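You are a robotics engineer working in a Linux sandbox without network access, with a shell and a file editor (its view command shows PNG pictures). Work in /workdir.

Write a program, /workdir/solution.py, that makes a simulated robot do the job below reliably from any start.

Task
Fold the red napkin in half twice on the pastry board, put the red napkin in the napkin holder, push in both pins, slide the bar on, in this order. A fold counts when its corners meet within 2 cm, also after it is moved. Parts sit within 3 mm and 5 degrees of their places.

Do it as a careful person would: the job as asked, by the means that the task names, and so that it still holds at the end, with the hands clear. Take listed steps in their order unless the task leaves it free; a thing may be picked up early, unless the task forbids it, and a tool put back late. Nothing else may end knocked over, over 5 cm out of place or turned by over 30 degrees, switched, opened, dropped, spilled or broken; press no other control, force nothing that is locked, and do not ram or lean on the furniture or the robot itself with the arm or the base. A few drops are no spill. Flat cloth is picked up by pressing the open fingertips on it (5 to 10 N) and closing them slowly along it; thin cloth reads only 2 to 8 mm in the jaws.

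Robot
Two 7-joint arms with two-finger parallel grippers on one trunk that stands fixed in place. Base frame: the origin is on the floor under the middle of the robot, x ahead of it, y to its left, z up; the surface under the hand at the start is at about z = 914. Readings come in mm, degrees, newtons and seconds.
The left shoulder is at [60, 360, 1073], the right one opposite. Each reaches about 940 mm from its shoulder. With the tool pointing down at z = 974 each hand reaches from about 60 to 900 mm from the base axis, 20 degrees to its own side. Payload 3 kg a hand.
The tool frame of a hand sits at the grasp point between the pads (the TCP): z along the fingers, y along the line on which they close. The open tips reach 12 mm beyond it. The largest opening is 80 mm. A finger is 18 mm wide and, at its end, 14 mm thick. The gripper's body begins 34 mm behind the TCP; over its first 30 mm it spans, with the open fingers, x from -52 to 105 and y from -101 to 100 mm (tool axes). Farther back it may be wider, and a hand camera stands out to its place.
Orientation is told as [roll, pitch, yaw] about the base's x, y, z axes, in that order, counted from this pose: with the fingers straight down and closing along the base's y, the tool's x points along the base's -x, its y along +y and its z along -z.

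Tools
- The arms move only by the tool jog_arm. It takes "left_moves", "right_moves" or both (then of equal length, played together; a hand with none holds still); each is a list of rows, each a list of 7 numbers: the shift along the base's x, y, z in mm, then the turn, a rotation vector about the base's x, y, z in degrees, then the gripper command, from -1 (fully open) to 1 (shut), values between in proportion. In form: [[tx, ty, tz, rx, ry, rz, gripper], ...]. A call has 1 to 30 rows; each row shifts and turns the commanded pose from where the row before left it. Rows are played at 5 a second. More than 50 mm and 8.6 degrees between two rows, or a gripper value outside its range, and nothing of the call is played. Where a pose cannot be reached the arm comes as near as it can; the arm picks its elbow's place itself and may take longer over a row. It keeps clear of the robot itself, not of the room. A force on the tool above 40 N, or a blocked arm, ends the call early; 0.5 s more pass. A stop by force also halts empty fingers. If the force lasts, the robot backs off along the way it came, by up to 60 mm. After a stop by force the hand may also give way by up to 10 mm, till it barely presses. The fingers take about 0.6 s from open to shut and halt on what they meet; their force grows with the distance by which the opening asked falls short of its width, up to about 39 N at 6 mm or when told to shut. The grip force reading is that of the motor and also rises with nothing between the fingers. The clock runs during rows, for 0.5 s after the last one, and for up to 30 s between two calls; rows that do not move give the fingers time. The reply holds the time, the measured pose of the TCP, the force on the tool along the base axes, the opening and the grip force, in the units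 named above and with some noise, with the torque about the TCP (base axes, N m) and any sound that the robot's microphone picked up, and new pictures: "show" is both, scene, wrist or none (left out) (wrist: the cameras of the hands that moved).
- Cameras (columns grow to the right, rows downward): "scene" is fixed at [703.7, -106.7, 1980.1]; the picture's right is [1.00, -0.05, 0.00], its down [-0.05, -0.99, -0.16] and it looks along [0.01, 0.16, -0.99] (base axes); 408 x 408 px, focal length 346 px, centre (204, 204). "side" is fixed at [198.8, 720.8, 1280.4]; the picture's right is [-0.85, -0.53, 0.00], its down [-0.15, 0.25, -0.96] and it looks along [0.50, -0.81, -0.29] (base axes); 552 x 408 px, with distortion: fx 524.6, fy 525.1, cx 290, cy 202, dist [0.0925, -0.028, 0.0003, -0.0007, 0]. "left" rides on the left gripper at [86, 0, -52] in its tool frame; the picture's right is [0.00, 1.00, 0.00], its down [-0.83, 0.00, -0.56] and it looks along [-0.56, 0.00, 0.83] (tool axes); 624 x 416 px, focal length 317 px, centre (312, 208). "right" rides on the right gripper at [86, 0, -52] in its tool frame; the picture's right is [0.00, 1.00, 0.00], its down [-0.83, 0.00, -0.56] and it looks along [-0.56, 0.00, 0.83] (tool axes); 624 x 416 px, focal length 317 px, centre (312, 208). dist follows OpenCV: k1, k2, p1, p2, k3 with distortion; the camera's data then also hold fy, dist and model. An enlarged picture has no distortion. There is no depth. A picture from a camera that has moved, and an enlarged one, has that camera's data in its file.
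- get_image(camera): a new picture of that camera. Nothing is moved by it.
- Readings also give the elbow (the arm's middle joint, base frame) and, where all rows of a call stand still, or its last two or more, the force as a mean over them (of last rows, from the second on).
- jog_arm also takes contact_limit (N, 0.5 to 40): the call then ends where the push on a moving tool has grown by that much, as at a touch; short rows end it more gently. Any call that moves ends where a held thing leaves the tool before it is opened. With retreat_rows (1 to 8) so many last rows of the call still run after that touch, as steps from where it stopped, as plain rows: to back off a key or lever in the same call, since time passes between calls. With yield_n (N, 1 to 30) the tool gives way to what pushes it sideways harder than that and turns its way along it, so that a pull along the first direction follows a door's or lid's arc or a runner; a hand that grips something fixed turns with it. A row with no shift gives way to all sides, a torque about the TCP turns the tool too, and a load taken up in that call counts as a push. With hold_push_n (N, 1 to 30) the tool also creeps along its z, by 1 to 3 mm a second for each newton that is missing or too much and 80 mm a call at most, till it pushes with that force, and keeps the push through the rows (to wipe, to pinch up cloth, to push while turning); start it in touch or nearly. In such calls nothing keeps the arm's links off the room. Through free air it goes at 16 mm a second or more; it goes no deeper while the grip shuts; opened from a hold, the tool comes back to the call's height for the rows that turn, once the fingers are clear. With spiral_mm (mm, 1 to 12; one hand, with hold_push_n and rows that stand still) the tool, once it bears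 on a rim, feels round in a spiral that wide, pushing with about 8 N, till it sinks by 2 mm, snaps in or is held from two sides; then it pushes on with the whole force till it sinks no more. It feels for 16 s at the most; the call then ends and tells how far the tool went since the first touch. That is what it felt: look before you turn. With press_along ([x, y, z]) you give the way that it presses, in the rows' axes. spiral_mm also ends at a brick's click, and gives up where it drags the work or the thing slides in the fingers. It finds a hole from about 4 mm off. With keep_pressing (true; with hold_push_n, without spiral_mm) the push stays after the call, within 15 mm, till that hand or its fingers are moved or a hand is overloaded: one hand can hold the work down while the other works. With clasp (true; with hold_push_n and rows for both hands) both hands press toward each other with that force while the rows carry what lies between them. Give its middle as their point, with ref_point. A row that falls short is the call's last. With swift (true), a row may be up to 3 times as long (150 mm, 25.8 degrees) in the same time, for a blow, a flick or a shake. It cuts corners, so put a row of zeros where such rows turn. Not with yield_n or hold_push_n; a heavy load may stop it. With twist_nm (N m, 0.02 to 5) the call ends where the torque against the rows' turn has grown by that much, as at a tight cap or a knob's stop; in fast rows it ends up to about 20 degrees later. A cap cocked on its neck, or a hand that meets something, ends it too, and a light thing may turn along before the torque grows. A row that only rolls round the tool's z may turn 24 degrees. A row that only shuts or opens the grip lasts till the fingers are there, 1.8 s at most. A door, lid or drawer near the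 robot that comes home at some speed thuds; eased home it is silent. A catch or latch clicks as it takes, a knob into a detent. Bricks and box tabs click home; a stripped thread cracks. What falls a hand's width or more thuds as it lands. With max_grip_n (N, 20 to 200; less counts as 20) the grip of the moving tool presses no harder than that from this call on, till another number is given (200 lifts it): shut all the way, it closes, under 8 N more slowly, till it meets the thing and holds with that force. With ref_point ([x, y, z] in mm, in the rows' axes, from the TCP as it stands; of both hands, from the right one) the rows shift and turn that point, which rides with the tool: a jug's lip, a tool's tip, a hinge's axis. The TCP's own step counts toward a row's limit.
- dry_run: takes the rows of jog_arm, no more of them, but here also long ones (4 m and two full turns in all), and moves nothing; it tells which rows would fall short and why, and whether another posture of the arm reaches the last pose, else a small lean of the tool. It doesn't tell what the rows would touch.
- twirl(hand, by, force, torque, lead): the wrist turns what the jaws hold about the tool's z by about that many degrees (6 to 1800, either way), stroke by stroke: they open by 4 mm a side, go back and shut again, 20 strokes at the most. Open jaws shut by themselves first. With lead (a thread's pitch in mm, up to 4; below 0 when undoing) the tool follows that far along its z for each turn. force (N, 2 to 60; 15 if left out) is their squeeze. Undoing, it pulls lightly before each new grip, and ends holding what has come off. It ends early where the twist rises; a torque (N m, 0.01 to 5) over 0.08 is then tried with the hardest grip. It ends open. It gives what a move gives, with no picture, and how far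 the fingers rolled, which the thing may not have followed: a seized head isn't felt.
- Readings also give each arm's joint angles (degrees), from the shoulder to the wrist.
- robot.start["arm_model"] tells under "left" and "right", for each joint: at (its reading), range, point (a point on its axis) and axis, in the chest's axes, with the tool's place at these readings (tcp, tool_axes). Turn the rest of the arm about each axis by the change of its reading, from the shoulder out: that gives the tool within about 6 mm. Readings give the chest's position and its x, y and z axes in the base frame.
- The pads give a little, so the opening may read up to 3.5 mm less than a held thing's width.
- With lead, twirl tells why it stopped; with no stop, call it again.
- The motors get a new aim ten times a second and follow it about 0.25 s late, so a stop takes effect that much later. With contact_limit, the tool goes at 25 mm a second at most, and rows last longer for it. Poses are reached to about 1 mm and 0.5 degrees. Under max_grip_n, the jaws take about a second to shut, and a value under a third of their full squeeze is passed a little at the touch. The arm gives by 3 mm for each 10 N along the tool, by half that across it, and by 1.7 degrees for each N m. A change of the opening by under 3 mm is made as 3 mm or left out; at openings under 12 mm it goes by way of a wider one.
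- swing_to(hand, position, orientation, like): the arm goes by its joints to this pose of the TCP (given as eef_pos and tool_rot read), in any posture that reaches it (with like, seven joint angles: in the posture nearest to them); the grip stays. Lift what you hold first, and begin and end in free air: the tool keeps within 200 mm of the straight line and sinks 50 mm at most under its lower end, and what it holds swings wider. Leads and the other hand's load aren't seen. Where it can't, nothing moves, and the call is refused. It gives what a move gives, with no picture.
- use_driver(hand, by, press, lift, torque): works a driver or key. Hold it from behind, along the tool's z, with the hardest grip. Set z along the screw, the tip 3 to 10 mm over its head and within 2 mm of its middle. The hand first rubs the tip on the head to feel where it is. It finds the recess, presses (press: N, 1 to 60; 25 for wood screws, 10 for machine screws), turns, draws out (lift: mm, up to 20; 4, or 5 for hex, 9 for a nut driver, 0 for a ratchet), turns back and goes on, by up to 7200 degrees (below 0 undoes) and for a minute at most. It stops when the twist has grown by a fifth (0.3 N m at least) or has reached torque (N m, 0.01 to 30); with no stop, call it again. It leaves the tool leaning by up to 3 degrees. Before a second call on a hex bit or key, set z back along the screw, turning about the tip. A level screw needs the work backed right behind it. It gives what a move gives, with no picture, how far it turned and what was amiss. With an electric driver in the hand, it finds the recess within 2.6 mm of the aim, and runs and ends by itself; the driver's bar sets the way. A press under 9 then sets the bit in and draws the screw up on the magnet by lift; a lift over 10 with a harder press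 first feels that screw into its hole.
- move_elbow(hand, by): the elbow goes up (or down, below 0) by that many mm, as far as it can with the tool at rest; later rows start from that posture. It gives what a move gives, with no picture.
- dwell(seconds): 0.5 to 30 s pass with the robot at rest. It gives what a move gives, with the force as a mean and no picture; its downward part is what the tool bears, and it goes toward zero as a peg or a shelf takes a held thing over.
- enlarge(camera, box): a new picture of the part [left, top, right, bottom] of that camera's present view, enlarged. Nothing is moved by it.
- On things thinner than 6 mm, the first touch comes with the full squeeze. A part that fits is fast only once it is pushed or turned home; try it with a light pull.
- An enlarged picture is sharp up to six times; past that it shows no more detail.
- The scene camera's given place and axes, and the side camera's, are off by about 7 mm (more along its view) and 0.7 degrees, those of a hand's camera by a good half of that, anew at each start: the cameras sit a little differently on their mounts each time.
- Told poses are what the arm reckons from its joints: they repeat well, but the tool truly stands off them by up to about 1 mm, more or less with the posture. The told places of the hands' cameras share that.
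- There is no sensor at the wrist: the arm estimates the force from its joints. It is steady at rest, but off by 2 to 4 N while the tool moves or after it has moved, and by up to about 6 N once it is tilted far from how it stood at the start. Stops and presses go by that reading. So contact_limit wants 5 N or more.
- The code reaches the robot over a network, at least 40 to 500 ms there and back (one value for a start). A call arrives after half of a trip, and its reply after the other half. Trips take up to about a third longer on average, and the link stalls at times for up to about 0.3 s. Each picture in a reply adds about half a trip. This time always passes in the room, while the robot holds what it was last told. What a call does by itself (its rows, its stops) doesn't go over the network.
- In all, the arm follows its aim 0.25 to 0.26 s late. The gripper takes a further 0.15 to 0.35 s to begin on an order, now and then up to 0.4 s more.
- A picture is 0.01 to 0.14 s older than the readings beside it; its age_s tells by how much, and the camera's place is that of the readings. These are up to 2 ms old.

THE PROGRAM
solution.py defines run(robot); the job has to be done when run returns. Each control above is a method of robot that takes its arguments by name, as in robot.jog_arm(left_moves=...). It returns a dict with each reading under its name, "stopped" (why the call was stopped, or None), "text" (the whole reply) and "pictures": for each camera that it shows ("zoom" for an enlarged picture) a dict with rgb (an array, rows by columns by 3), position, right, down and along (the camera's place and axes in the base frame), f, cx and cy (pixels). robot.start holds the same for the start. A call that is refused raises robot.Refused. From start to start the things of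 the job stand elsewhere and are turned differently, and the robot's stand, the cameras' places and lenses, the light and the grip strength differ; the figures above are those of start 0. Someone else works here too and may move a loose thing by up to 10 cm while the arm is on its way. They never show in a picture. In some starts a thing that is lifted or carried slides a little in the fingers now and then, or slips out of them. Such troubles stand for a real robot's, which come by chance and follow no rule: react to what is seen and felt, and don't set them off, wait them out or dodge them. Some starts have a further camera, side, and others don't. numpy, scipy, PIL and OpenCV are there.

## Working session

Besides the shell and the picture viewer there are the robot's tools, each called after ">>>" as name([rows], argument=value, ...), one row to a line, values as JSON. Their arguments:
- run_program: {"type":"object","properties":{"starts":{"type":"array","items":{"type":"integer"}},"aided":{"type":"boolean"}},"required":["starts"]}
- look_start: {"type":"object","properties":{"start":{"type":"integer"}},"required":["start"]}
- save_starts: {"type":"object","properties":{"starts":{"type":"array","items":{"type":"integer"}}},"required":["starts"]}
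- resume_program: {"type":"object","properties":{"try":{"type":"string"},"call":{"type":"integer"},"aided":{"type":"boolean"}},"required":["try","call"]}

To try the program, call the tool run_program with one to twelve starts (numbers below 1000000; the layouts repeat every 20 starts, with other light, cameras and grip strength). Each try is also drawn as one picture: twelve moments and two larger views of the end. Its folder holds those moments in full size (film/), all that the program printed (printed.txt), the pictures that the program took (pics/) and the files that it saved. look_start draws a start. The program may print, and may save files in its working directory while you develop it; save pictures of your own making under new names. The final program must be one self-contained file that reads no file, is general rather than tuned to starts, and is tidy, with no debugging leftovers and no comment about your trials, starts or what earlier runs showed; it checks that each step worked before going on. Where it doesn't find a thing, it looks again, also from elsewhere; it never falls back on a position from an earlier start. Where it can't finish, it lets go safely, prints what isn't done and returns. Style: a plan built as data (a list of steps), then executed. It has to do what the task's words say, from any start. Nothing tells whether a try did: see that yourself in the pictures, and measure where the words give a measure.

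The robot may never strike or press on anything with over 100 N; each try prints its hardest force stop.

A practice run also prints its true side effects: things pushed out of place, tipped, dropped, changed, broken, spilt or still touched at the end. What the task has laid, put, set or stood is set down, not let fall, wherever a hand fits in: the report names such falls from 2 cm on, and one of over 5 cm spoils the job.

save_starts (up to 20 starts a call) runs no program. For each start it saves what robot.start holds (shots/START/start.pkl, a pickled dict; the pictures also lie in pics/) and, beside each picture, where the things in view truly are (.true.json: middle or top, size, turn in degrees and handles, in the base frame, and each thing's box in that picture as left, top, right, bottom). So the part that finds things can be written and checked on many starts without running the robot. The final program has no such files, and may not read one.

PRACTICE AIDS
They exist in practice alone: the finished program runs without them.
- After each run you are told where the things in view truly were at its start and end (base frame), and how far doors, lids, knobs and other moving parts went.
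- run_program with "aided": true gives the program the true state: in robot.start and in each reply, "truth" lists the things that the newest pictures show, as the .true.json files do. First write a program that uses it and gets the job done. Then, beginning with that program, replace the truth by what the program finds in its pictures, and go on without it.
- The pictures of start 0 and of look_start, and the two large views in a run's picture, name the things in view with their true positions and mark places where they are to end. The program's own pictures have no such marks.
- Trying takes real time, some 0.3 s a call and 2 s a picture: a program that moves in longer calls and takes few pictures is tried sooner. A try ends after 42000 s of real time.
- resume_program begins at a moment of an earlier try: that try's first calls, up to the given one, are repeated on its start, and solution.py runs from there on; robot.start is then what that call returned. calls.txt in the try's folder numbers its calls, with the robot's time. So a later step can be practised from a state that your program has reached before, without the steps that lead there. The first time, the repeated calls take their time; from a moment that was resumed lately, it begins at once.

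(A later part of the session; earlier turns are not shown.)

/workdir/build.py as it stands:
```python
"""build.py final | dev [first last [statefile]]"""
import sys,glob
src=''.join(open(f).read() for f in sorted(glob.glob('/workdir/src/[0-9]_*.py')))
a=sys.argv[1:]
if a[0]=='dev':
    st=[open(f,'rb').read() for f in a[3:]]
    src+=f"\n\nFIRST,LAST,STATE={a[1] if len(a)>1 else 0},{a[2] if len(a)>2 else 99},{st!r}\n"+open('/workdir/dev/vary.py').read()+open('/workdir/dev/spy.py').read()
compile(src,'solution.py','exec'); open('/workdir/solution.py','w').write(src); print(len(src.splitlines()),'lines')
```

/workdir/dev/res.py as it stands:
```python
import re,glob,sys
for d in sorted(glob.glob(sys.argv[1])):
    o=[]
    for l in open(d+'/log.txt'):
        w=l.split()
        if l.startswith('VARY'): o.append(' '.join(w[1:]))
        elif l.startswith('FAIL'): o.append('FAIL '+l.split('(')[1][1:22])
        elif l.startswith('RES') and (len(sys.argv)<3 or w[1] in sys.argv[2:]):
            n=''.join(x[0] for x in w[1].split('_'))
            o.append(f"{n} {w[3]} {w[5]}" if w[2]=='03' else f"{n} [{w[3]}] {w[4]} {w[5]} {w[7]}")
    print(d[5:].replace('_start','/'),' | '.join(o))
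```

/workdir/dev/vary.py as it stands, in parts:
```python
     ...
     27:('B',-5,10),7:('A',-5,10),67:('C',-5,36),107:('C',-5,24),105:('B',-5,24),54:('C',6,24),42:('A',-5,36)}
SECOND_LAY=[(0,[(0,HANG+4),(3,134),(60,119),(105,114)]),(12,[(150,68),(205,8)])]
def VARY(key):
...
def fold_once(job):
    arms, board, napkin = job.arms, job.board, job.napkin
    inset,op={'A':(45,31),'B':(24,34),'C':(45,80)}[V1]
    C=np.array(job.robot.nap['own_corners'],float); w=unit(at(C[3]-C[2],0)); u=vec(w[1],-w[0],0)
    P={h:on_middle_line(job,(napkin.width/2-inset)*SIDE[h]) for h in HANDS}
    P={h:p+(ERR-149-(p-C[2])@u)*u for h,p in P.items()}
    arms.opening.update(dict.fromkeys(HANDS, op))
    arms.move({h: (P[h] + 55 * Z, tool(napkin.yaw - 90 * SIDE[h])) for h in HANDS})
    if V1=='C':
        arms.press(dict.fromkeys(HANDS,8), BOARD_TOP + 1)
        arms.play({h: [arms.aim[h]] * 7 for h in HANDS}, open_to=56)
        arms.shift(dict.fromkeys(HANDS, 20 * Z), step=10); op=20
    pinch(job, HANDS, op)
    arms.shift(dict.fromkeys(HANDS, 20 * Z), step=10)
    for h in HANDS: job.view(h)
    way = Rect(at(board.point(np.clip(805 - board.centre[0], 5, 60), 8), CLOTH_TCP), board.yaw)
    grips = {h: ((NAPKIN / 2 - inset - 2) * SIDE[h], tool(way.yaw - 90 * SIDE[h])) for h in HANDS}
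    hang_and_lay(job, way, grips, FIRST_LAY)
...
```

>>> run_program(starts=[6,26,46,66,106,7,27,67,107,105,54,42], aided=true)

```text
start 6: the program ran to its end; ended at 101 s after 81 calls; force stops 0; side effects: none; picture: runs/058_start6/film.png
truly, at the start (base frame, mm): red napkin middle [724.0, -9.0, 926.0], its own corners [[575.0, 132.0, 915.0], [579.0, -149.0, 915.0], [873.0, -154.0, 927.0], [870.0, 140.0, 927.0]], 97% lying open; pastry board top [807.0, -38.0, 926.0], turned -90.0 degrees; napkin holder top [690.0, -350.0, 922.0], turned 0.0 degrees; weight bar middle [669.0, 257.0, 923.0], turned 4.0 degrees; brass pin middle [705.0, 327.0, 946.0], turned -57.0 degrees; brass pin middle [747.0, 354.0, 946.0], turned -57.0 degrees; bottle stopper middle [661.0, 203.0, 924.0], turned -174.0 degrees; pin block middle [726.0, 341.0, 924.0], turned 33.0 degrees; napkin holder middle [690.0, -350.0, 927.0], turned 0.0 degrees; pastry board middle [807.0, -38.0, 920.0], turned -90.0 degrees
truly, at the end (base frame, mm): red napkin middle [687.0, -358.0, 927.0], its own corners [[762.0, -269.0, 923.0], [762.0, -302.0, 923.0], [743.0, -295.0, 923.0], [747.0, -285.0, 926.0]], 28% lying open; pastry board top [807.0, -38.0, 926.0], turned -90.0 degrees; napkin holder top [690.0, -350.0, 922.0], turned 0.0 degrees; weight bar middle [669.0, 257.0, 923.0], turned 4.0 degrees; brass pin middle [705.0, 327.0, 946.0], turned -57.0 degrees; brass pin middle [747.0, 354.0, 946.0], turned -57.0 degrees; napkin holder middle [690.0, -350.0, 927.0], turned 0.0 degrees; pin block middle [726.0, 341.0, 924.0], turned 33.0 degrees; bottle stopper middle [661.0, 203.0, 924.0], turned -174.0 degrees; cutlery drawer middle [736.0, -305.0, 786.0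], slid to 0.0 (shut 0.0, open 380.0); wrap drawer middle [740.0, 477.0, 789.0], slid to 0.0 (shut 0.0, open 380.0); towel drawer middle [737.0, 122.0, 787.0], slid to 0.0 (shut 0.0, open 380.0); pastry board middle [807.0, -38.0, 920.0], turned -90.0 degrees; tea towel middle [960.0, 451.0, 917.0], its own corners [[793.0, 565.0, 915.0], [795.0, 561.0, 917.0], [802.0, 562.0, 918.0], [807.0, 562.0, 920.0]], 27% lying open
truly, parts that move: cutlery drawer slides from 0 (shut) to 380 (open) mm: 0 at the start, 0 to 0 on the way, 0 at the end; towel drawer slides from 0 (shut) to 380 (open) mm: 0 at the start, 0 to 0 on the way, 0 at the end; wrap drawer slides from 0 (shut) to 380 (open) mm: 0 at the start, 0 to 0 on the way, 0 at the end
Done.

start 26: the program ran to its end; ended at 75 s after 57 calls; force stops 0; side effects: none; picture: runs/058_start26/film.png
truly, at the start (base frame, mm): red napkin middle [724.0, -9.0, 926.0], its own corners [[575.0, 132.0, 915.0], [579.0, -149.0, 915.0], [873.0, -154.0, 927.0], [870.0, 140.0, 927.0]], 97% lying open; pastry board top [807.0, -38.0, 926.0], turned -90.0 degrees; napkin holder top [690.0, -350.0, 922.0], turned 0.0 degrees; weight bar middle [669.0, 257.0, 923.0], turned 4.0 degrees; brass pin middle [705.0, 327.0, 946.0], turned -57.0 degrees; brass pin middle [747.0, 354.0, 946.0], turned -57.0 degrees; bottle stopper middle [661.0, 203.0, 924.0], turned -174.0 degrees; napkin holder middle [690.0, -350.0, 927.0], turned 0.0 degrees; pin block middle [726.0, 341.0, 924.0], turned 33.0 degrees; pastry board middle [807.0, -38.0, 920.0], turned -90.0 degrees; cutlery drawer middle [736.0, -305.0, 786.0], slid to 0.0 (shut 0.0, open 380.0)
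truly, at the end (base frame, mm): red napkin middle [698.0, -20.0, 929.0], its own corners [[758.0, 130.0, 927.0], [741.0, -140.0, 927.0], [769.0, -172.0, 932.0], [775.0, 116.0, 927.0]], 49% lying open; pastry board top [807.0, -38.0, 926.0], turned -90.0 degrees; napkin holder top [690.0, -350.0, 922.0], turned 0.0 degrees; weight bar middle [669.0, 257.0, 923.0], turned 4.0 degrees; brass pin middle [705.0, 327.0, 946.0], turned -57.0 degrees; brass pin middle [747.0, 354.0, 946.0], turned -57.0 degrees; pastry board middle [807.0, -38.0, 920.0], turned -90.0 degrees; pin block middle [726.0, 341.0, 924.0], turned 33.0 degrees; bottle stopper middle [661.0, 203.0, 924.0], turned -174.0 degrees; towel drawer middle [737.0, 122.0, 787.0], slid to 0.0 (shut 0.0, open 380.0); napkin holder middle [690.0, -350.0, 927.0], turned 0.0 degrees; wrap drawer middle [740.0, 477.0, 789.0], slid to 0.0 (shut 0.0, open 380.0); cutlery drawer middle [736.0, -305.0, 786.0], slid to 0.0 (shut 0.0, open 380.0); tea towel middle [960.0, 451.0, 917.0], its own corners [[793.0, 565.0, 915.0], [795.0, 561.0, 917.0], [802.0, 562.0, 918.0], [807.0, 562.0, 920.0]], 27% lying open
truly, parts that move: cutlery drawer slides from 0 (shut) to 380 (open) mm: 0 at the start, 0 to 0 on the way, 0 at the end; towel drawer slides from 0 (shut) to 380 (open) mm: 0 at the start, 0 to 0 on the way, 0 at the end; wrap drawer slides from 0 (shut) to 380 (open) mm: 0 at the start, 0 to 0 on the way, 0 at the end
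g: the right hand holds nothing
Not done: g; put the napkin in the holder

start 46: the program ran to its end; ended at 49 s after 36 calls; force stops 0; side effects: none; picture: runs/058_start46/film.png
truly, at the start (base frame, mm): red napkin middle [724.0, -9.0, 926.0], its own corners [[575.0, 132.0, 915.0], [579.0, -149.0, 915.0], [873.0, -154.0, 927.0], [870.0, 140.0, 927.0]], 97% lying open; pastry board top [807.0, -38.0, 926.0], turned -90.0 degrees; napkin holder top [690.0, -350.0, 922.0], turned 0.0 degrees; weight bar middle [669.0, 257.0, 923.0], turned 4.0 degrees; brass pin middle [705.0, 327.0, 946.0], turned -57.0 degrees; brass pin middle [747.0, 354.0, 946.0], turned -57.0 degrees; bottle stopper middle [661.0, 203.0, 924.0], turned -174.0 degrees; napkin holder middle [690.0, -350.0, 927.0], turned 0.0 degrees; pin block middle [726.0, 341.0, 924.0], turned 33.0 degrees; pastry board middle [807.0, -38.0, 920.0], turned -90.0 degrees; cutlery drawer middle [736.0, -305.0, 786.0], slid to 0.0 (shut 0.0, open 380.0); towel drawer middle [737.0, 122.0, 787.0], slid to 0.0 (shut 0.0, open 380.0)
truly, at the end (base frame, mm): red napkin middle [723.0, -9.0, 927.0], its own corners [[582.0, 131.0, 915.0], [611.0, -165.0, 916.0], [867.0, -148.0, 927.0], [841.0, 147.0, 927.0]], 89% lying open; pastry board top [807.0, -38.0, 926.0], turned -90.0 degrees; napkin holder top [690.0, -350.0, 922.0], turned 0.0 degrees; weight bar middle [669.0, 257.0, 923.0], turned 4.0 degrees; brass pin middle [705.0, 327.0, 946.0], turned -57.0 degrees; brass pin middle [747.0, 354.0, 946.0], turned -57.0 degrees; pastry board middle [807.0, -38.0, 920.0], turned -90.0 degrees; bottle stopper middle [661.0, 203.0, 924.0], turned -174.0 degrees; towel drawer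 middle [737.0, 122.0, 787.0], slid to 0.0 (shut 0.0, open 380.0); napkin holder middle [690.0, -350.0, 927.0], turned 0.0 degrees; pin block middle [726.0, 341.0, 924.0], turned 33.0 degrees; cutlery drawer middle [736.0, -305.0, 786.0], slid to 0.0 (shut 0.0, open 380.0); tea towel middle [960.0, 451.0, 917.0], its own corners [[793.0, 565.0, 915.0], [795.0, 561.0, 917.0], [802.0, 562.0, 918.0], [807.0, 562.0, 920.0]], 27% lying open
truly, parts that move: cutlery drawer slides from 0 (shut) to 380 (open) mm: 0 at the start, 0 to 0 on the way, 0 at the end; towel drawer slides from 0 (shut) to 380 (open) mm: 0 at the start, 0 to 0 on the way, 0 at the end; wrap drawer slides from 0 (shut) to 380 (open) mm: 0 at the start, 0 to 0 on the way, 0 at the end
f: the right hand holds nothing
Not done: f; g; put the napkin in the holder

start 66: the program ran to its end; ended at 83 s after 53 calls; force stops 0; side effects: none; picture: runs/058_start66/film.png
truly, at the start (base frame, mm): red napkin middle [724.0, -9.0, 926.0], its own corners [[575.0, 132.0, 915.0], [580.0, -149.0, 915.0], [873.0, -154.0, 927.0], [870.0, 140.0, 927.0]], 97% lying open; pastry board top [807.0, -38.0, 926.0], turned -90.0 degrees; napkin holder top [690.0, -350.0, 922.0], turned 0.0 degrees; weight bar middle [669.0, 257.0, 923.0], turned 4.0 degrees; brass pin middle [705.0, 327.0, 946.0], turned -57.0 degrees; brass pin middle [747.0, 355.0, 946.0], turned -57.0 degrees; napkin holder middle [690.0, -350.0, 927.0], turned 0.0 degrees; bottle stopper middle [661.0, 204.0, 924.0], turned -174.0 degrees; pin block middle [726.0, 341.0, 924.0], turned 33.0 degrees
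truly, at the end (base frame, mm): red napkin middle [701.0, -31.0, 929.0], its own corners [[765.0, 118.0, 927.0], [746.0, -149.0, 927.0], [775.0, -182.0, 927.0], [784.0, 99.0, 927.0]], 51% lying open; pastry board top [807.0, -38.0, 926.0], turned -90.0 degrees; napkin holder top [690.0, -350.0, 922.0], turned 0.0 degrees; weight bar middle [669.0, 257.0, 923.0], turned 4.0 degrees; brass pin middle [705.0, 327.0, 946.0], turned -57.0 degrees; brass pin middle [747.0, 355.0, 946.0], turned -57.0 degrees; pastry board middle [807.0, -38.0, 920.0], turned -90.0 degrees; pin block middle [726.0, 341.0, 924.0], turned 33.0 degrees; bottle stopper middle [661.0, 204.0, 924.0], turned -174.0 degrees; towel drawer middle [737.0, 122.0, 787.0], slid to 0.0 (shut 0.0, open 380.0); napkin holder middle [690.0, -350.0, 927.0], turned 0.0 degrees; wrap drawer middle [740.0, 477.0, 789.0], slid to 0.0 (shut 0.0, open 380.0); cutlery drawer middle [736.0, -305.0, 786.0], slid to 0.0 (shut 0.0, open 380.0); tea towel middle [960.0, 452.0, 917.0], its own corners [[793.0, 566.0, 915.0], [795.0, 561.0, 917.0], [802.0, 562.0, 918.0], [806.0, 562.0, 920.0]], 27% lying open
truly, parts that move: cutlery drawer slides from 0 (shut) to 380 (open) mm: 0 at the start, 0 to 0 on the way, 0 at the end; towel drawer slides from 0 (shut) to 380 (open) mm: 0 at the start, 0 to 0 on the way, 0 at the end; wrap drawer slides from 0 (shut) to 380 (open) mm: 0 at the start, 0 to 0 on the way, 0 at the end
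g: the right hand holds nothing
Not done: g; put the napkin in the holder

start 106: the program ran to its end; ended at 48 s after 33 calls; force stops 0; side effects: none; picture: runs/058_start106/film.png
truly, at the start (base frame, mm): red napkin middle [724.0, -9.0, 926.0], its own corners [[575.0, 132.0, 915.0], [579.0, -149.0, 915.0], [873.0, -154.0, 927.0], [870.0, 140.0, 927.0]], 97% lying open; pastry board top [807.0, -38.0, 926.0], turned -90.0 degrees; napkin holder top [690.0, -350.0, 922.0], turned 0.0 degrees; weight bar middle [669.0, 257.0, 923.0], turned 4.0 degrees; brass pin middle [705.0, 327.0, 946.0], turned -57.0 degrees; brass pin middle [747.0, 354.0, 946.0], turned -57.0 degrees; napkin holder middle [690.0, -350.0, 927.0], turned 0.0 degrees; bottle stopper middle [661.0, 203.0, 924.0], turned -174.0 degrees; pin block middle [726.0, 341.0, 924.0], turned 33.0 degrees; pastry board middle [807.0, -38.0, 920.0], turned -90.0 degrees; cutlery drawer middle [736.0, -305.0, 786.0], slid to 0.0 (shut 0.0, open 380.0)
truly, at the end (base frame, mm): red napkin middle [724.0, -12.0, 925.0], its own corners [[585.0, 141.0, 915.0], [579.0, -155.0, 915.0], [859.0, -168.0, 927.0], [877.0, 130.0, 927.0]], 99% lying open; pastry board top [807.0, -38.0, 926.0], turned -90.0 degrees; napkin holder top [690.0, -350.0, 922.0], turned 0.0 degrees; weight bar middle [669.0, 257.0, 923.0], turned 4.0 degrees; brass pin middle [705.0, 327.0, 946.0], turned -57.0 degrees; brass pin middle [747.0, 354.0, 946.0], turned -57.0 degrees; bottle stopper middle [661.0, 203.0, 924.0], turned -174.0 degrees; pastry board middle [807.0, -38.0, 920.0], turned -90.0 degrees; towel drawer middle [737.0, 122.0, 787.0], slid to 0.0 (shut 0.0, open 380.0); napkin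 holder middle [690.0, -350.0, 927.0], turned 0.0 degrees; pin block middle [726.0, 341.0, 924.0], turned 33.0 degrees; cutlery drawer middle [736.0, -305.0, 786.0], slid to 0.0 (shut 0.0, open 380.0); tea towel middle [960.0, 451.0, 917.0], its own corners [[793.0, 565.0, 915.0], [795.0, 561.0, 917.0], [802.0, 562.0, 918.0], [807.0, 562.0, 920.0]], 27% lying open; wrap drawer middle [740.0, 477.0, 789.0], slid to 0.0 (shut 0.0, open 380.0)
truly, parts that move: cutlery drawer slides from 0 (shut) to 380 (open) mm: 0 at the start, 0 to 0 on the way, 0 at the end; towel drawer slides from 0 (shut) to 380 (open) mm: 0 at the start, 0 to 0 on the way, 0 at the end; wrap drawer slides from 0 (shut) to 380 (open) mm: 0 at the start, 0 to 0 on the way, 0 at the end
f: the left hand holds nothing
Not done: f; g; put the napkin in the holder

start 7: the program ran to its end; ended at 49 s after 33 calls; force stops 0; side effects: none; picture: runs/058_start7/film.png
truly, at the start (base frame, mm): red napkin middle [752.0, -31.0, 927.0], its own corners [[602.0, 110.0, 920.0], [606.0, -171.0, 927.0], [902.0, -176.0, 927.0], [898.0, 118.0, 927.0]], 98% lying open; pastry board top [784.0, -22.0, 926.0], turned -93.0 degrees; napkin holder top [690.0, -350.0, 922.0], turned 0.0 degrees; weight bar middle [572.0, 313.0, 923.0], turned 88.0 degrees; brass pin middle [673.0, 274.0, 946.0], turned -74.0 degrees; brass pin middle [721.0, 288.0, 946.0], turned -74.0 degrees; pin block middle [697.0, 281.0, 924.0], turned 16.0 degrees; bottle stopper middle [661.0, 203.0, 924.0], turned -174.0 degrees; napkin holder middle [690.0, -350.0, 927.0], turned 0.0 degrees; pastry board middle [784.0, -22.0, 920.0], turned -93.0 degrees
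truly, at the end (base frame, mm): red napkin middle [812.0, -54.0, 936.0], its own corners [[806.0, 101.0, 927.0], [773.0, -129.0, 927.0], [819.0, -192.0, 931.0], [856.0, 67.0, 927.0]], 28% lying open; pastry board top [784.0, -22.0, 926.0], turned -93.0 degrees; napkin holder top [690.0, -350.0, 922.0], turned 0.0 degrees; weight bar middle [572.0, 313.0, 923.0], turned 88.0 degrees; brass pin middle [673.0, 274.0, 946.0], turned -74.0 degrees; brass pin middle [721.0, 288.0, 946.0], turned -74.0 degrees; pastry board middle [784.0, -22.0, 920.0], turned -93.0 degrees; bottle stopper middle [661.0, 203.0, 924.0], turned -174.0 degrees; pin block middle [697.0, 281.0, 924.0], turned 16.0 degrees; napkin holder middle [690.0, -350.0, 927.0], turned 0.0 degrees; towel drawer middle [737.0, 122.0, 787.0], slid to 0.0 (shut 0.0, open 380.0); cutlery drawer middle [736.0, -305.0, 786.0], slid to 0.0 (shut 0.0, open 380.0); tea towel middle [960.0, 451.0, 917.0], its own corners [[793.0, 565.0, 915.0], [795.0, 561.0, 917.0], [802.0, 562.0, 918.0], [807.0, 562.0, 920.0]], 27% lying open
truly, parts that move: cutlery drawer slides from 0 (shut) to 380 (open) mm: 0 at the start, 0 to 0 on the way, 0 at the end; towel drawer slides from 0 (shut) to 380 (open) mm: 0 at the start, 0 to 0 on the way, 0 at the end; wrap drawer slides from 0 (shut) to 380 (open) mm: 0 at the start, 0 to 0 on the way, 0 at the end
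f: stopped in row 12 (left hand): the held thing left the tool; the commanded pose is now the measured one
Not done: f; g; put the napkin in the holder

start 27: the program ran to its end; ended at 38 s after 30 calls; force stops 0; side effects: none; picture: runs/058_start27/film.png
truly, at the start (base frame, mm): red napkin middle [752.0, -31.0, 927.0], its own corners [[602.0, 110.0, 920.0], [606.0, -171.0, 927.0], [902.0, -176.0, 927.0], [898.0, 118.0, 927.0]], 98% lying open; pastry board top [784.0, -22.0, 926.0], turned -93.0 degrees; napkin holder top [690.0, -350.0, 922.0], turned 0.0 degrees; weight bar middle [572.0, 313.0, 923.0], turned 88.0 degrees; brass pin middle [673.0, 274.0, 946.0], turned -74.0 degrees; brass pin middle [721.0, 288.0, 946.0], turned -74.0 degrees; bottle stopper middle [661.0, 203.0, 924.0], turned -174.0 degrees; pin block middle [697.0, 281.0, 924.0], turned 16.0 degrees; napkin holder middle [690.0, -350.0, 927.0], turned 0.0 degrees
truly, at the end (base frame, mm): red napkin middle [754.0, -28.0, 927.0], its own corners [[606.0, 117.0, 925.0], [614.0, -178.0, 927.0], [905.0, -172.0, 927.0], [895.0, 125.0, 927.0]], 98% lying open; pastry board top [784.0, -22.0, 926.0], turned -93.0 degrees; napkin holder top [690.0, -350.0, 922.0], turned 0.0 degrees; weight bar middle [572.0, 313.0, 923.0], turned 88.0 degrees; brass pin middle [673.0, 274.0, 946.0], turned -74.0 degrees; brass pin middle [721.0, 288.0, 946.0], turned -74.0 degrees; pastry board middle [784.0, -22.0, 920.0], turned -93.0 degrees; bottle stopper middle [661.0, 203.0, 924.0], turned -174.0 degrees; pin block middle [697.0, 281.0, 924.0], turned 16.0 degrees; napkin holder middle [690.0, -350.0, 927.0], turned 0.0 degrees; towel drawer middle [737.0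, 122.0, 787.0], slid to 0.0 (shut 0.0, open 380.0); cutlery drawer middle [736.0, -305.0, 786.0], slid to 0.0 (shut 0.0, open 380.0); tea towel middle [960.0, 451.0, 917.0], its own corners [[793.0, 565.0, 915.0], [795.0, 561.0, 917.0], [802.0, 562.0, 918.0], [807.0, 562.0, 920.0]], 27% lying open
truly, parts that move: cutlery drawer slides from 0 (shut) to 380 (open) mm: 0 at the start, 0 to 0 on the way, 0 at the end; towel drawer slides from 0 (shut) to 380 (open) mm: 0 at the start, 0 to 0 on the way, 0 at the end; wrap drawer slides from 0 (shut) to 380 (open) mm: 0 at the start, 0 to 0 on the way, 0 at the end
f: the right hand holds nothing
Not done: f; g; put the napkin in the holder

start 67: the program ran to its end; ended at 49 s after 36 calls; force stops 0; side effects: none; picture: runs/058_start67/film.png
truly, at the start (base frame, mm): red napkin middle [752.0, -31.0, 927.0], its own corners [[602.0, 110.0, 920.0], [606.0, -171.0, 927.0], [902.0, -176.0, 927.0], [898.0, 118.0, 927.0]], 98% lying open; pastry board top [784.0, -22.0, 926.0], turned -93.0 degrees; napkin holder top [690.0, -350.0, 922.0], turned 0.0 degrees; weight bar middle [572.0, 313.0, 923.0], turned 88.0 degrees; brass pin middle [673.0, 274.0, 946.0], turned -74.0 degrees; brass pin middle [721.0, 288.0, 946.0], turned -74.0 degrees; napkin holder middle [690.0, -350.0, 927.0], turned 0.0 degrees; bottle stopper middle [661.0, 203.0, 924.0], turned -174.0 degrees; pin block middle [697.0, 281.0, 924.0], turned 16.0 degrees; pastry board middle [784.0, -22.0, 920.0], turned -93.0 degrees; cutlery drawer middle [736.0, -305.0, 786.0], slid to 0.0 (shut 0.0, open 380.0)
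truly, at the end (base frame, mm): red napkin middle [755.0, -32.0, 927.0], its own corners [[617.0, 115.0, 927.0], [617.0, -181.0, 927.0], [910.0, -170.0, 927.0], [875.0, 126.0, 927.0]], 94% lying open; pastry board top [784.0, -22.0, 926.0], turned -93.0 degrees; napkin holder top [690.0, -350.0, 922.0], turned 0.0 degrees; weight bar middle [572.0, 313.0, 923.0], turned 88.0 degrees; brass pin middle [673.0, 274.0, 946.0], turned -74.0 degrees; brass pin middle [721.0, 288.0, 946.0], turned -74.0 degrees; pastry board middle [784.0, -22.0, 920.0], turned -93.0 degrees; bottle stopper middle [661.0, 203.0, 924.0], turned -174.0 degrees; pin block middle [697.0, 281.0, 924.0], turned 16.0 degrees; napkin holder middle [690.0, -350.0, 927.0], turned 0.0 degrees; towel drawer middle [737.0, 122.0, 787.0], slid to 0.0 (shut 0.0, open 380.0); cutlery drawer middle [736.0, -305.0, 786.0], slid to 0.0 (shut 0.0, open 380.0)
truly, parts that move: cutlery drawer slides from 0 (shut) to 380 (open) mm: 0 at the start, 0 to 0 on the way, 0 at the end; towel drawer slides from 0 (shut) to 380 (open) mm: 0 at the start, 0 to 0 on the way, 0 at the end; wrap drawer slides from 0 (shut) to 380 (open) mm: 0 at the start, 0 to 0 on the way, 0 at the end
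f: the left hand holds nothing
Not done: f; g; put the napkin in the holder

start 107: the program ran to its end; ended at 54 s after 34 calls; force stops 0; side effects: none; picture: runs/058_start107/film.png
truly, at the start (base frame, mm): red napkin middle [752.0, -31.0, 927.0], its own corners [[602.0, 110.0, 920.0], [606.0, -171.0, 927.0], [902.0, -176.0, 927.0], [898.0, 118.0, 927.0]], 98% lying open; pastry board top [784.0, -22.0, 926.0], turned -93.0 degrees; napkin holder top [690.0, -350.0, 922.0], turned 0.0 degrees; weight bar middle [572.0, 313.0, 923.0], turned 88.0 degrees; brass pin middle [673.0, 274.0, 946.0], turned -74.0 degrees; brass pin middle [721.0, 288.0, 946.0], turned -74.0 degrees; bottle stopper middle [661.0, 203.0, 924.0], turned -174.0 degrees; pin block middle [697.0, 281.0, 924.0], turned 16.0 degrees; napkin holder middle [690.0, -350.0, 927.0], turned 0.0 degrees; pastry board middle [784.0, -22.0, 920.0], turned -93.0 degrees; cutlery drawer middle [736.0, -305.0, 786.0], slid to 0.0 (shut 0.0, open 380.0)
truly, at the end (base frame, mm): red napkin middle [750.0, -29.0, 927.0], its own corners [[614.0, 117.0, 927.0], [616.0, -179.0, 927.0], [901.0, -169.0, 927.0], [874.0, 127.0, 927.0]], 93% lying open; pastry board top [784.0, -22.0, 926.0], turned -93.0 degrees; napkin holder top [690.0, -350.0, 922.0], turned 0.0 degrees; weight bar middle [572.0, 313.0, 923.0], turned 88.0 degrees; brass pin middle [673.0, 274.0, 946.0], turned -74.0 degrees; brass pin middle [721.0, 288.0, 946.0], turned -74.0 degrees; pastry board middle [784.0, -22.0, 920.0], turned -93.0 degrees; bottle stopper middle [661.0, 203.0, 924.0], turned -174.0 degrees; pin block middle [697.0, 281.0, 924.0], turned 16.0 degrees; towel drawer middle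 [737.0, 122.0, 787.0], slid to 0.0 (shut 0.0, open 380.0); napkin holder middle [690.0, -350.0, 927.0], turned 0.0 degrees; cutlery drawer middle [736.0, -305.0, 786.0], slid to 0.0 (shut 0.0, open 380.0)
truly, parts that move: cutlery drawer slides from 0 (shut) to 380 (open) mm: 0 at the start, 0 to 0 on the way, 0 at the end; towel drawer slides from 0 (shut) to 380 (open) mm: 0 at the start, 0 to 0 on the way, 0 at the end; wrap drawer slides from 0 (shut) to 380 (open) mm: 0 at the start, 0 to 0 on the way, 0 at the end
f: the left hand holds nothing
Not done: f; g; put the napkin in the holder

start 105: the program ran to its end; ended at 84 s after 54 calls; force stops 0; side effects: none; picture: runs/058_start105/film.png
truly, at the start (base frame, mm): red napkin middle [722.0, 29.0, 928.0], its own corners [[573.0, 172.0, 927.0], [573.0, -108.0, 927.0], [869.0, -119.0, 927.0], [871.0, 175.0, 927.0]], 96% lying open; pastry board top [730.0, 24.0, 926.0], turned -93.0 degrees; napkin holder top [690.0, -300.0, 922.0], turned 0.0 degrees; weight bar middle [722.0, 313.0, 923.0], turned 5.0 degrees; brass pin middle [602.0, 401.0, 946.0], turned -60.0 degrees; brass pin middle [646.0, 426.0, 946.0], turned -60.0 degrees; bottle stopper middle [661.0, 253.0, 924.0], turned -174.0 degrees; pin block middle [624.0, 414.0, 924.0], turned 30.0 degrees; pastry board middle [730.0, 24.0, 920.0], turned -93.0 degrees; napkin holder middle [690.0, -300.0, 927.0], turned 0.0 degrees
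truly, at the end (base frame, mm): red napkin middle [680.0, 39.0, 928.0], its own corners [[735.0, 189.0, 927.0], [743.0, -96.0, 927.0], [749.0, -114.0, 927.0], [771.0, 172.0, 927.0]], 53% lying open; pastry board top [730.0, 24.0, 926.0], turned -93.0 degrees; napkin holder top [690.0, -300.0, 922.0], turned 0.0 degrees; weight bar middle [722.0, 313.0, 923.0], turned 5.0 degrees; brass pin middle [602.0, 401.0, 946.0], turned -60.0 degrees; brass pin middle [646.0, 426.0, 946.0], turned -60.0 degrees; pastry board middle [730.0, 24.0, 920.0], turned -93.0 degrees; pin block middle [624.0, 414.0, 924.0], turned 30.0 degrees; bottle stopper middle [661.0, 253.0, 924.0], turned -174.0 degrees; towel drawer middle [737.0, 172.0, 787.0], slid to 0.0 (shut 0.0, open 380.0); napkin holder middle [690.0, -300.0, 927.0], turned 0.0 degrees; wrap drawer middle [740.0, 527.0, 789.0], slid to 0.0 (shut 0.0, open 380.0); cutlery drawer middle [736.0, -255.0, 786.0], slid to 0.0 (shut 0.0, open 380.0); tea towel middle [960.0, 501.0, 917.0], its own corners [[793.0, 615.0, 915.0], [795.0, 611.0, 917.0], [802.0, 612.0, 918.0], [807.0, 612.0, 920.0]], 27% lying open
truly, parts that move: cutlery drawer slides from 0 (shut) to 380 (open) mm: 0 at the start, 0 to 0 on the way, 0 at the end; towel drawer slides from 0 (shut) to 380 (open) mm: 0 at the start, 0 to 0 on the way, 0 at the end; wrap drawer slides from 0 (shut) to 380 (open) mm: 0 at the start, 0 to 0 on the way, 0 at the end
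g: the right hand holds nothing
Not done: g; put the napkin in the holder

start 54: the program ran to its end; ended at 41 s after 38 calls; force stops 0; side effects: none; picture: runs/058_start54/film.png
truly, at the start (base frame, mm): red napkin middle [747.0, -16.0, 926.0], its own corners [[592.0, 119.0, 915.0], [615.0, -165.0, 915.0], [903.0, -152.0, 927.0], [886.0, 140.0, 927.0]], 96% lying open; pastry board top [817.0, -31.0, 926.0], turned -89.0 degrees; napkin holder top [690.0, -350.0, 922.0], turned 0.0 degrees; weight bar middle [666.0, 273.0, 923.0], turned 1.0 degrees; brass pin middle [682.0, 367.0, 946.0], turned -108.0 degrees; brass pin middle [730.0, 351.0, 946.0], turned -108.0 degrees; napkin holder middle [690.0, -350.0, 927.0], turned 0.0 degrees; pin block middle [706.0, 359.0, 924.0], turned -18.0 degrees; bottle stopper middle [661.0, 203.0, 924.0], turned -174.0 degrees; pastry board middle [817.0, -31.0, 920.0], turned -89.0 degrees; cutlery drawer middle [736.0, -305.0, 786.0], slid to 0.0 (shut 0.0, open 380.0)
truly, at the end (base frame, mm): red napkin middle [742.0, -13.0, 927.0], its own corners [[596.0, 122.0, 915.0], [628.0, -173.0, 916.0], [896.0, -147.0, 927.0], [858.0, 148.0, 927.0]], 91% lying open; pastry board top [817.0, -31.0, 926.0], turned -89.0 degrees; napkin holder top [690.0, -350.0, 922.0], turned 0.0 degrees; weight bar middle [666.0, 273.0, 923.0], turned 1.0 degrees; brass pin middle [682.0, 367.0, 946.0], turned -108.0 degrees; brass pin middle [730.0, 351.0, 946.0], turned -108.0 degrees; pastry board middle [817.0, -31.0, 920.0], turned -89.0 degrees; bottle stopper middle [661.0, 203.0, 924.0], turned -174.0 degrees; towel drawer middle [737.0, 122.0, 787.0], slid to 0.0 (shut 0.0, open 380.0); napkin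 holder middle [690.0, -350.0, 927.0], turned 0.0 degrees; pin block middle [706.0, 359.0, 924.0], turned -18.0 degrees; cutlery drawer middle [736.0, -305.0, 786.0], slid to 0.0 (shut 0.0, open 380.0); tea towel middle [960.0, 451.0, 917.0], its own corners [[793.0, 565.0, 915.0], [795.0, 561.0, 917.0], [802.0, 562.0, 918.0], [807.0, 562.0, 920.0]], 27% lying open
truly, parts that move: cutlery drawer slides from 0 (shut) to 380 (open) mm: 0 at the start, 0 to 0 on the way, 0 at the end; towel drawer slides from 0 (shut) to 380 (open) mm: 0 at the start, 0 to 0 on the way, 0 at the end; wrap drawer slides from 0 (shut) to 380 (open) mm: 0 at the start, 0 to 0 on the way, 0 at the end
f: the right hand holds nothing
Not done: f; g; put the napkin in the holder

start 42: the program ran to its end; ended at 44 s after 29 calls; force stops 0; side effects: none; picture: runs/058_start42/film.png
truly, at the start (base frame, mm): red napkin middle [750.0, 35.0, 927.0], its own corners [[593.0, 166.0, 915.0], [612.0, -114.0, 927.0], [908.0, -101.0, 927.0], [887.0, 192.0, 926.0]], 97% lying open; pastry board top [792.0, 6.0, 926.0], turned -91.0 degrees; napkin holder top [690.0, -300.0, 922.0], turned 0.0 degrees; weight bar middle [701.0, 310.0, 923.0], turned 5.0 degrees; brass pin middle [705.0, 397.0, 946.0], turned -71.0 degrees; brass pin middle [752.0, 413.0, 946.0], turned -71.0 degrees; napkin holder middle [690.0, -300.0, 927.0], turned 0.0 degrees; pastry board middle [792.0, 6.0, 920.0], turned -91.0 degrees; bottle stopper middle [661.0, 253.0, 924.0], turned -174.0 degrees; cutlery drawer middle [736.0, -255.0, 786.0], slid to 0.0 (shut 0.0, open 380.0)
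truly, at the end (base frame, mm): red napkin middle [760.0, 35.0, 927.0], its own corners [[606.0, 174.0, 923.0], [628.0, -122.0, 927.0], [918.0, -101.0, 927.0], [892.0, 195.0, 926.0]], 97% lying open; pastry board top [792.0, 6.0, 926.0], turned -91.0 degrees; napkin holder top [690.0, -300.0, 922.0], turned 0.0 degrees; weight bar middle [701.0, 310.0, 923.0], turned 5.0 degrees; brass pin middle [705.0, 397.0, 946.0], turned -71.0 degrees; brass pin middle [752.0, 413.0, 946.0], turned -71.0 degrees; pastry board middle [792.0, 6.0, 920.0], turned -91.0 degrees; bottle stopper middle [661.0, 253.0, 924.0], turned -174.0 degrees; towel drawer middle [737.0, 172.0, 787.0], slid to 0.0 (shut 0.0, open 380.0); napkin holder middle [690.0, -300.0, 927.0], turned 0.0 degrees; pin block middle [728.0, 405.0, 924.0], turned 19.0 degrees; cutlery drawer middle [736.0, -255.0, 786.0], slid to 0.0 (shut 0.0, open 380.0)
truly, parts that move: cutlery drawer slides from 0 (shut) to 380 (open) mm: 0 at the start, 0 to 0 on the way, 0 at the end; towel drawer slides from 0 (shut) to 380 (open) mm: 0 at the start, 0 to 0 on the way, 0 at the end; wrap drawer slides from 0 (shut) to 380 (open) mm: 0 at the start, 0 to 0 on the way, 0 at the end
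f: the left hand holds nothing
Not done: f; g; put the napkin in the holder
```

```bash
cd /workdir; python3 dev/res.py 'runs/058*' | cut -c1-200
```

```text
058/105 B -5 24 | fo -37,17,0 -6,17,0 | FAIL the right hand holds  | fa -36,17,0 -6,18,0
058/106 B 6 36 | FAIL the left hand holds n | fo -292,13,-12 -252,13,-12
058/107 C -5 24 | FAIL the left hand holds n | fo -260,-10,0 -285,-10,0
058/26 A 6 24 | fo -16,14,0 -27,35,0 | FAIL the right hand holds  | fa -17,14,0 -28,32,-5
058/27 B -5 10 | FAIL the right hand holds  | fo -267,-5,0 -290,-4,0
058/42 A -5 36 | FAIL the left hand holds n | fo -286,-21,-3 -290,-21,0
058/46 C 6 10 | FAIL the right hand holds  | fo -258,-16,-12 -256,-17,-11
058/54 C 6 24 | FAIL the right hand holds  | fo -260,-27,-12 -261,-28,-2
058/6 B 6 24 | fo 0,16,-1 -5,17,0 | fa [34] 17,29,0 20,-5,0 -1,12,3 | cn [33] 19,26,0 19,-7,0 4,10,3
058/66 A 6 36 | fo -16,13,0 -18,36,-6 | FAIL the right hand holds  | fa -19,19,0 -29,33,0
058/67 C -5 36 | FAIL the left hand holds n | fo -256,-7,0 -288,-7,0
058/7 A -5 10 | FAIL stopped in row 12  | fo -51,34,3 -29,50,-16
```

```bash
cd /workdir && for r in 053 054; do echo "== $r"; sed -n '/^def close/,/practice harness/p' runs/${r}_start105/solution.py | tail -n +5 | cut -c1-170 | head -24; done; for f in dev/vary19.py dev/vary24.py dev/vary26.py; do echo "== $f"; head -c 1500 $f; done; python3 dev/res.py 'runs/02[0-9]*' 2>/dev/null | cut -c1-130 | head -70
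```

```text
== 053
    arms, napkin = job.arms, survey(job)
    opening, flap = 32, 18
    pinned = napkin.point(0, flap - napkin.width / 2)
    log('BOARD margin of crease', job.board.margin(napkin.point(0,-napkin.width/2)))
    arms.opening[RIGHT] = opening
    arms.move({RIGHT: (at(pinned - opening / 2 * napkin.w, CLOTH_TCP + 60), tool(napkin.yaw, 3, napkin.yaw + 90)), LEFT: aside(LEFT)})
    touch = arms.press({RIGHT: 5}, BOARD_TOP + 3)[RIGHT]; close(job,'pressed')
    arms.attempt({RIGHT: (at(pinned - 10 * napkin.w, arms.aim[RIGHT][0][2]), None)}, 2, open_to=20); close(job,'20')
    arms.attempt({RIGHT: (at(pinned - 7 * napkin.w, arms.aim[RIGHT][0][2]), None)}, 2, open_to=14); close(job,'14')
    arms.attempt({RIGHT: (at(pinned - 6 * napkin.w, touch - 1), None)})
    arms.jaws([RIGHT], 0); close(job,'shut'); log('PINCH',arms.gap(RIGHT))
    arms.jaws([RIGHT], 30); arms.shift({RIGHT: 50 * Z}, step=20)
TEST=[Step('p',[pinch,pinch],tries=1)]


# ======== practice harness
== 054
B=(132,176,492,416)
def gather(job, hand):
    arms = job.arms
    touch = arms.press({hand: 9}, BOARD_TOP + 1)[hand]; close(job,'pressed',B)
    for o in (66,52,38):
        arms.play({hand: [arms.aim[hand]] * 4}, open_to=o); close(job,str(o),B)
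    arms.move({hand: (at(arms.aim[hand][0], touch + 5), None)}, step=6); close(job,'up',B)
    arms.jaws([hand], 0); close(job,'shut',B)
    arms.shift({hand:20*Z},step=12); close(job,'20',B)
    arms.shift({hand:30*Z},step=12); close(job,'50',B)
    arms.shift({hand:60*Z},step=12); close(job,'110',B)
    raise Lost('stop')
TEST=[Step('p',[fold_again],tries=1)]
def back_off(job): pass


# ======== practice harness
== dev/vary19.py
SHOTS=['fold_once','smooth_corners','smooth_corners2','turn_strip','fold_again','press_crease','smooth_top','turn_square','carry_napkin','centre_napkin']
PROBE=[]
TRACE=['fit_mount','find_board','napkin_rect','napkin_corner','find_holder','upright_pins','exact_socket','find_bar','bar_on_board','lying_pin','find_checks']
def VARY(key):
    global BITE1,BITE2
    k=[0,1,3,4,7,9,11,13,14,15,17,19].index(key)
    BITE1=[27,31,36][k%3]; BITE2=[42,36][k%2]
    log('VARY',BITE1,BITE2)
== dev/vary24.py
SHOTS=['fold_once','turn_strip','fold_again','turn_square','carry_napkin','centre_napkin']
PROBE=['carry_napkin']
TRACE=['find_board','napkin_rect','find_holder','find_checks']
def VARY(key): pass
_held=check_held
def check_held(job,hands):
    job.robot.shot(f'p{job.robot.n:03d}',job,np.mean([job.arms.pos(h) for h in hands],0)*[1,1,.5]+[0,0,463],130)
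    _held(job,hands)
== dev/vary26.py
SHOTS=['fold_once','fold_again','carry_napkin','centre_napkin']
PROBE=['carry_napkin']
TRACE=['find_board','napkin_rect','end_below','find_holder','find_checks']
def VARY(key):
    global TRAIL,RELEASE,CV
    k=[0,1,3,6,7,9,11,13,14,15,17,19].index(key)
    TRAIL,RELEASE=[(25,18),(25,40),(15,40),(15,18)][k%4]; CV=k%3
    log('VARY',TRAIL,RELEASE,CV)
def carry_napkin(job):
    arms, napkin, holder = job.arms, job.napkin, job.holder
    opening, inset, F, roll, yaw = [(48,16,8,2.5,0),(74,29,11,2.5,0),(40,12,9,0,90)][CV]
    spot = napkin.point(0, inset - napkin.width / 2)
    arms.opening[RIGHT] = opening
    arms.move({RIGHT: (at(spot, CLOTH_TCP + 60), tool(napkin.yaw+yaw, roll, napkin.yaw - 90 if 0 else napkin.yaw+90))})
    arms.press({RIGHT: F}, BOARD_TOP+(4 if yaw else 0))
    arms.jaws([RIGHT], 0, rows=4)
    job.robot.shot('c0',job)
    arms.move({RIGHT: (arms.aim[RIGHT][0] + 42 * Z - 10 * napkin.w, None)}, step=12)
    job.robot.shot('c1',job)
    check_held(job, [RIGHT])
    end = holder.point(0, (inset if yaw else inset + opening / 2) - napkin.width / 2)
    arms.move({RIGHT: (at(end + 110 * holder.w, CLOTH_TCP + 40),
                       at(end, HOLDER_FLOOR + TIP + 5), tool(holder.yaw+yaw))}, step=16)
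    check_held(job, [RIGHT])
    job.napkin=napkin._replace(centre=holder.centre)
    if CV==0: arms.shift({RIGHT:-4*Z},step=2)
    arms.jaws([RIGHT], 48 if CV==0 else 70)
    arms.shift({RIGHT: 50 * Z}, step=20)
020/29 o [18] 6,-6,8 -4,-7,7 2,-1,18 | cu [12] 8,-5,3 -2,-5,3 5,3,8
021/23 fo 0,-2,6 -1,1,9 | fa [12] 3,-9,-6 1,3,-7 2,-7,-7 | cn [21] -9,10,-9 -11,16,-9 -10,11,-9 | cn [22] -7,12,-9 -9,18,-9 -9,13,
021/27 fo 1,-3,5 0,2,5 | fa [15] 2,-9,-8 -2,5,-10 1,-7,-10 | cn [16] 5,-14,-5 1,-1,-5 4,-13,-6 | cn [16] 5,-14,-5 0,-1,-6 4,-13,-6
021/29 fo 11,-17,14 -47,10,8 | fa [62] 6,-16,-13 -51,8,-12 -14,6,-13 | cn [68] 5,11,-2 -60,31,-4 -23,30,-5 | cn [68] 3,9,2 -64,19,
021/34 fo -39,-4,6 -42,4,6 | fa -49,-6,1 -50,142,-7 | cn -46,-11,2 -56,133,-4 | cn -45,-16,2 -67,129,-3
022/29 fo -53,-10,2 -48,10,8
023/23 fo -3,1,0 -4,3,0 | fa -89,89,-11 -25,-83,-5 | FAIL the napkin does not l | fa -89,89,-11 -25,-83,-5 | FAIL the napkin does 
023/27 fo -4,2,0 -3,4,0 | fa -73,82,0 -47,-71,-2 | FAIL the napkin does not l | fa -73,82,0 -47,-71,-2 | FAIL the napkin does not 
023/29 fo -4,2,0 -3,3,0 | fa -62,86,0 -50,-72,0 | FAIL the napkin does not l | fa -62,86,0 -50,-72,0 | FAIL the napkin does not l 
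023/34 fo -1,0,0 -2,2,-1 | fa -73,92,-8 -39,-72,0 | FAIL the napkin does not l | fa -73,92,-8 -39,-72,0 | FAIL the napkin does not
024/26 fo -12,6,0 -1,7,0 | ts -5,-11,0 -7,-1,0 | fa -63,-91,0 53,-130,0 | FAIL the napkin does not l | fa -63,-91,0 53,-130,0 | FA
024/27 fo -4,3,0 -3,4,0 | ts -3,-3,0 -5,-3,0 | fa -69,-75,-1 55,-109,0 | FAIL the napkin does not l | fa -69,-75,-1 55,-109,0 | FA
024/29 fo -2,1,-1 -3,2,0 | ts 0,-2,-1 -2,-3,0 | fa -67,-115,0 39,-138,0 | FAIL the napkin does not l | fa -67,-115,0 39,-138,0 | F
024/34 fo -2,1,0 -3,3,0 | ts -1,-2,0 -2,-3,0 | fa -51,-94,0 58,-117,0 | FAIL the napkin does not l | fa -51,-94,0 58,-117,0 | FAIL
```

```bash
cd /workdir && python3 - <<'E'
s=open('dev/vary.py').read()
a=s.index('TAB={'); b=s.index('SECOND_LAY=')
s=s[:a]+"""TAB={26:(46,6,24),106:(52,6,36),46:(52,6,10),66:(46,6,10),6:(52,0,24),
     27:(46,-5,10),7:(52,-5,10),67:(46,-5,36),107:(52,-5,24),105:(46,0,24),54:(46,2,24),42:(52,-2,36)}
"""+s[b:]
s=s.replace("inset,op={'A':(45,31),'B':(24,34),'C':(45,80)}[V1]","inset,op=45,V1")
open('dev/vary.py','w').write(s)
E
python3 build.py dev 0 5
```

```text
1476 lines
```

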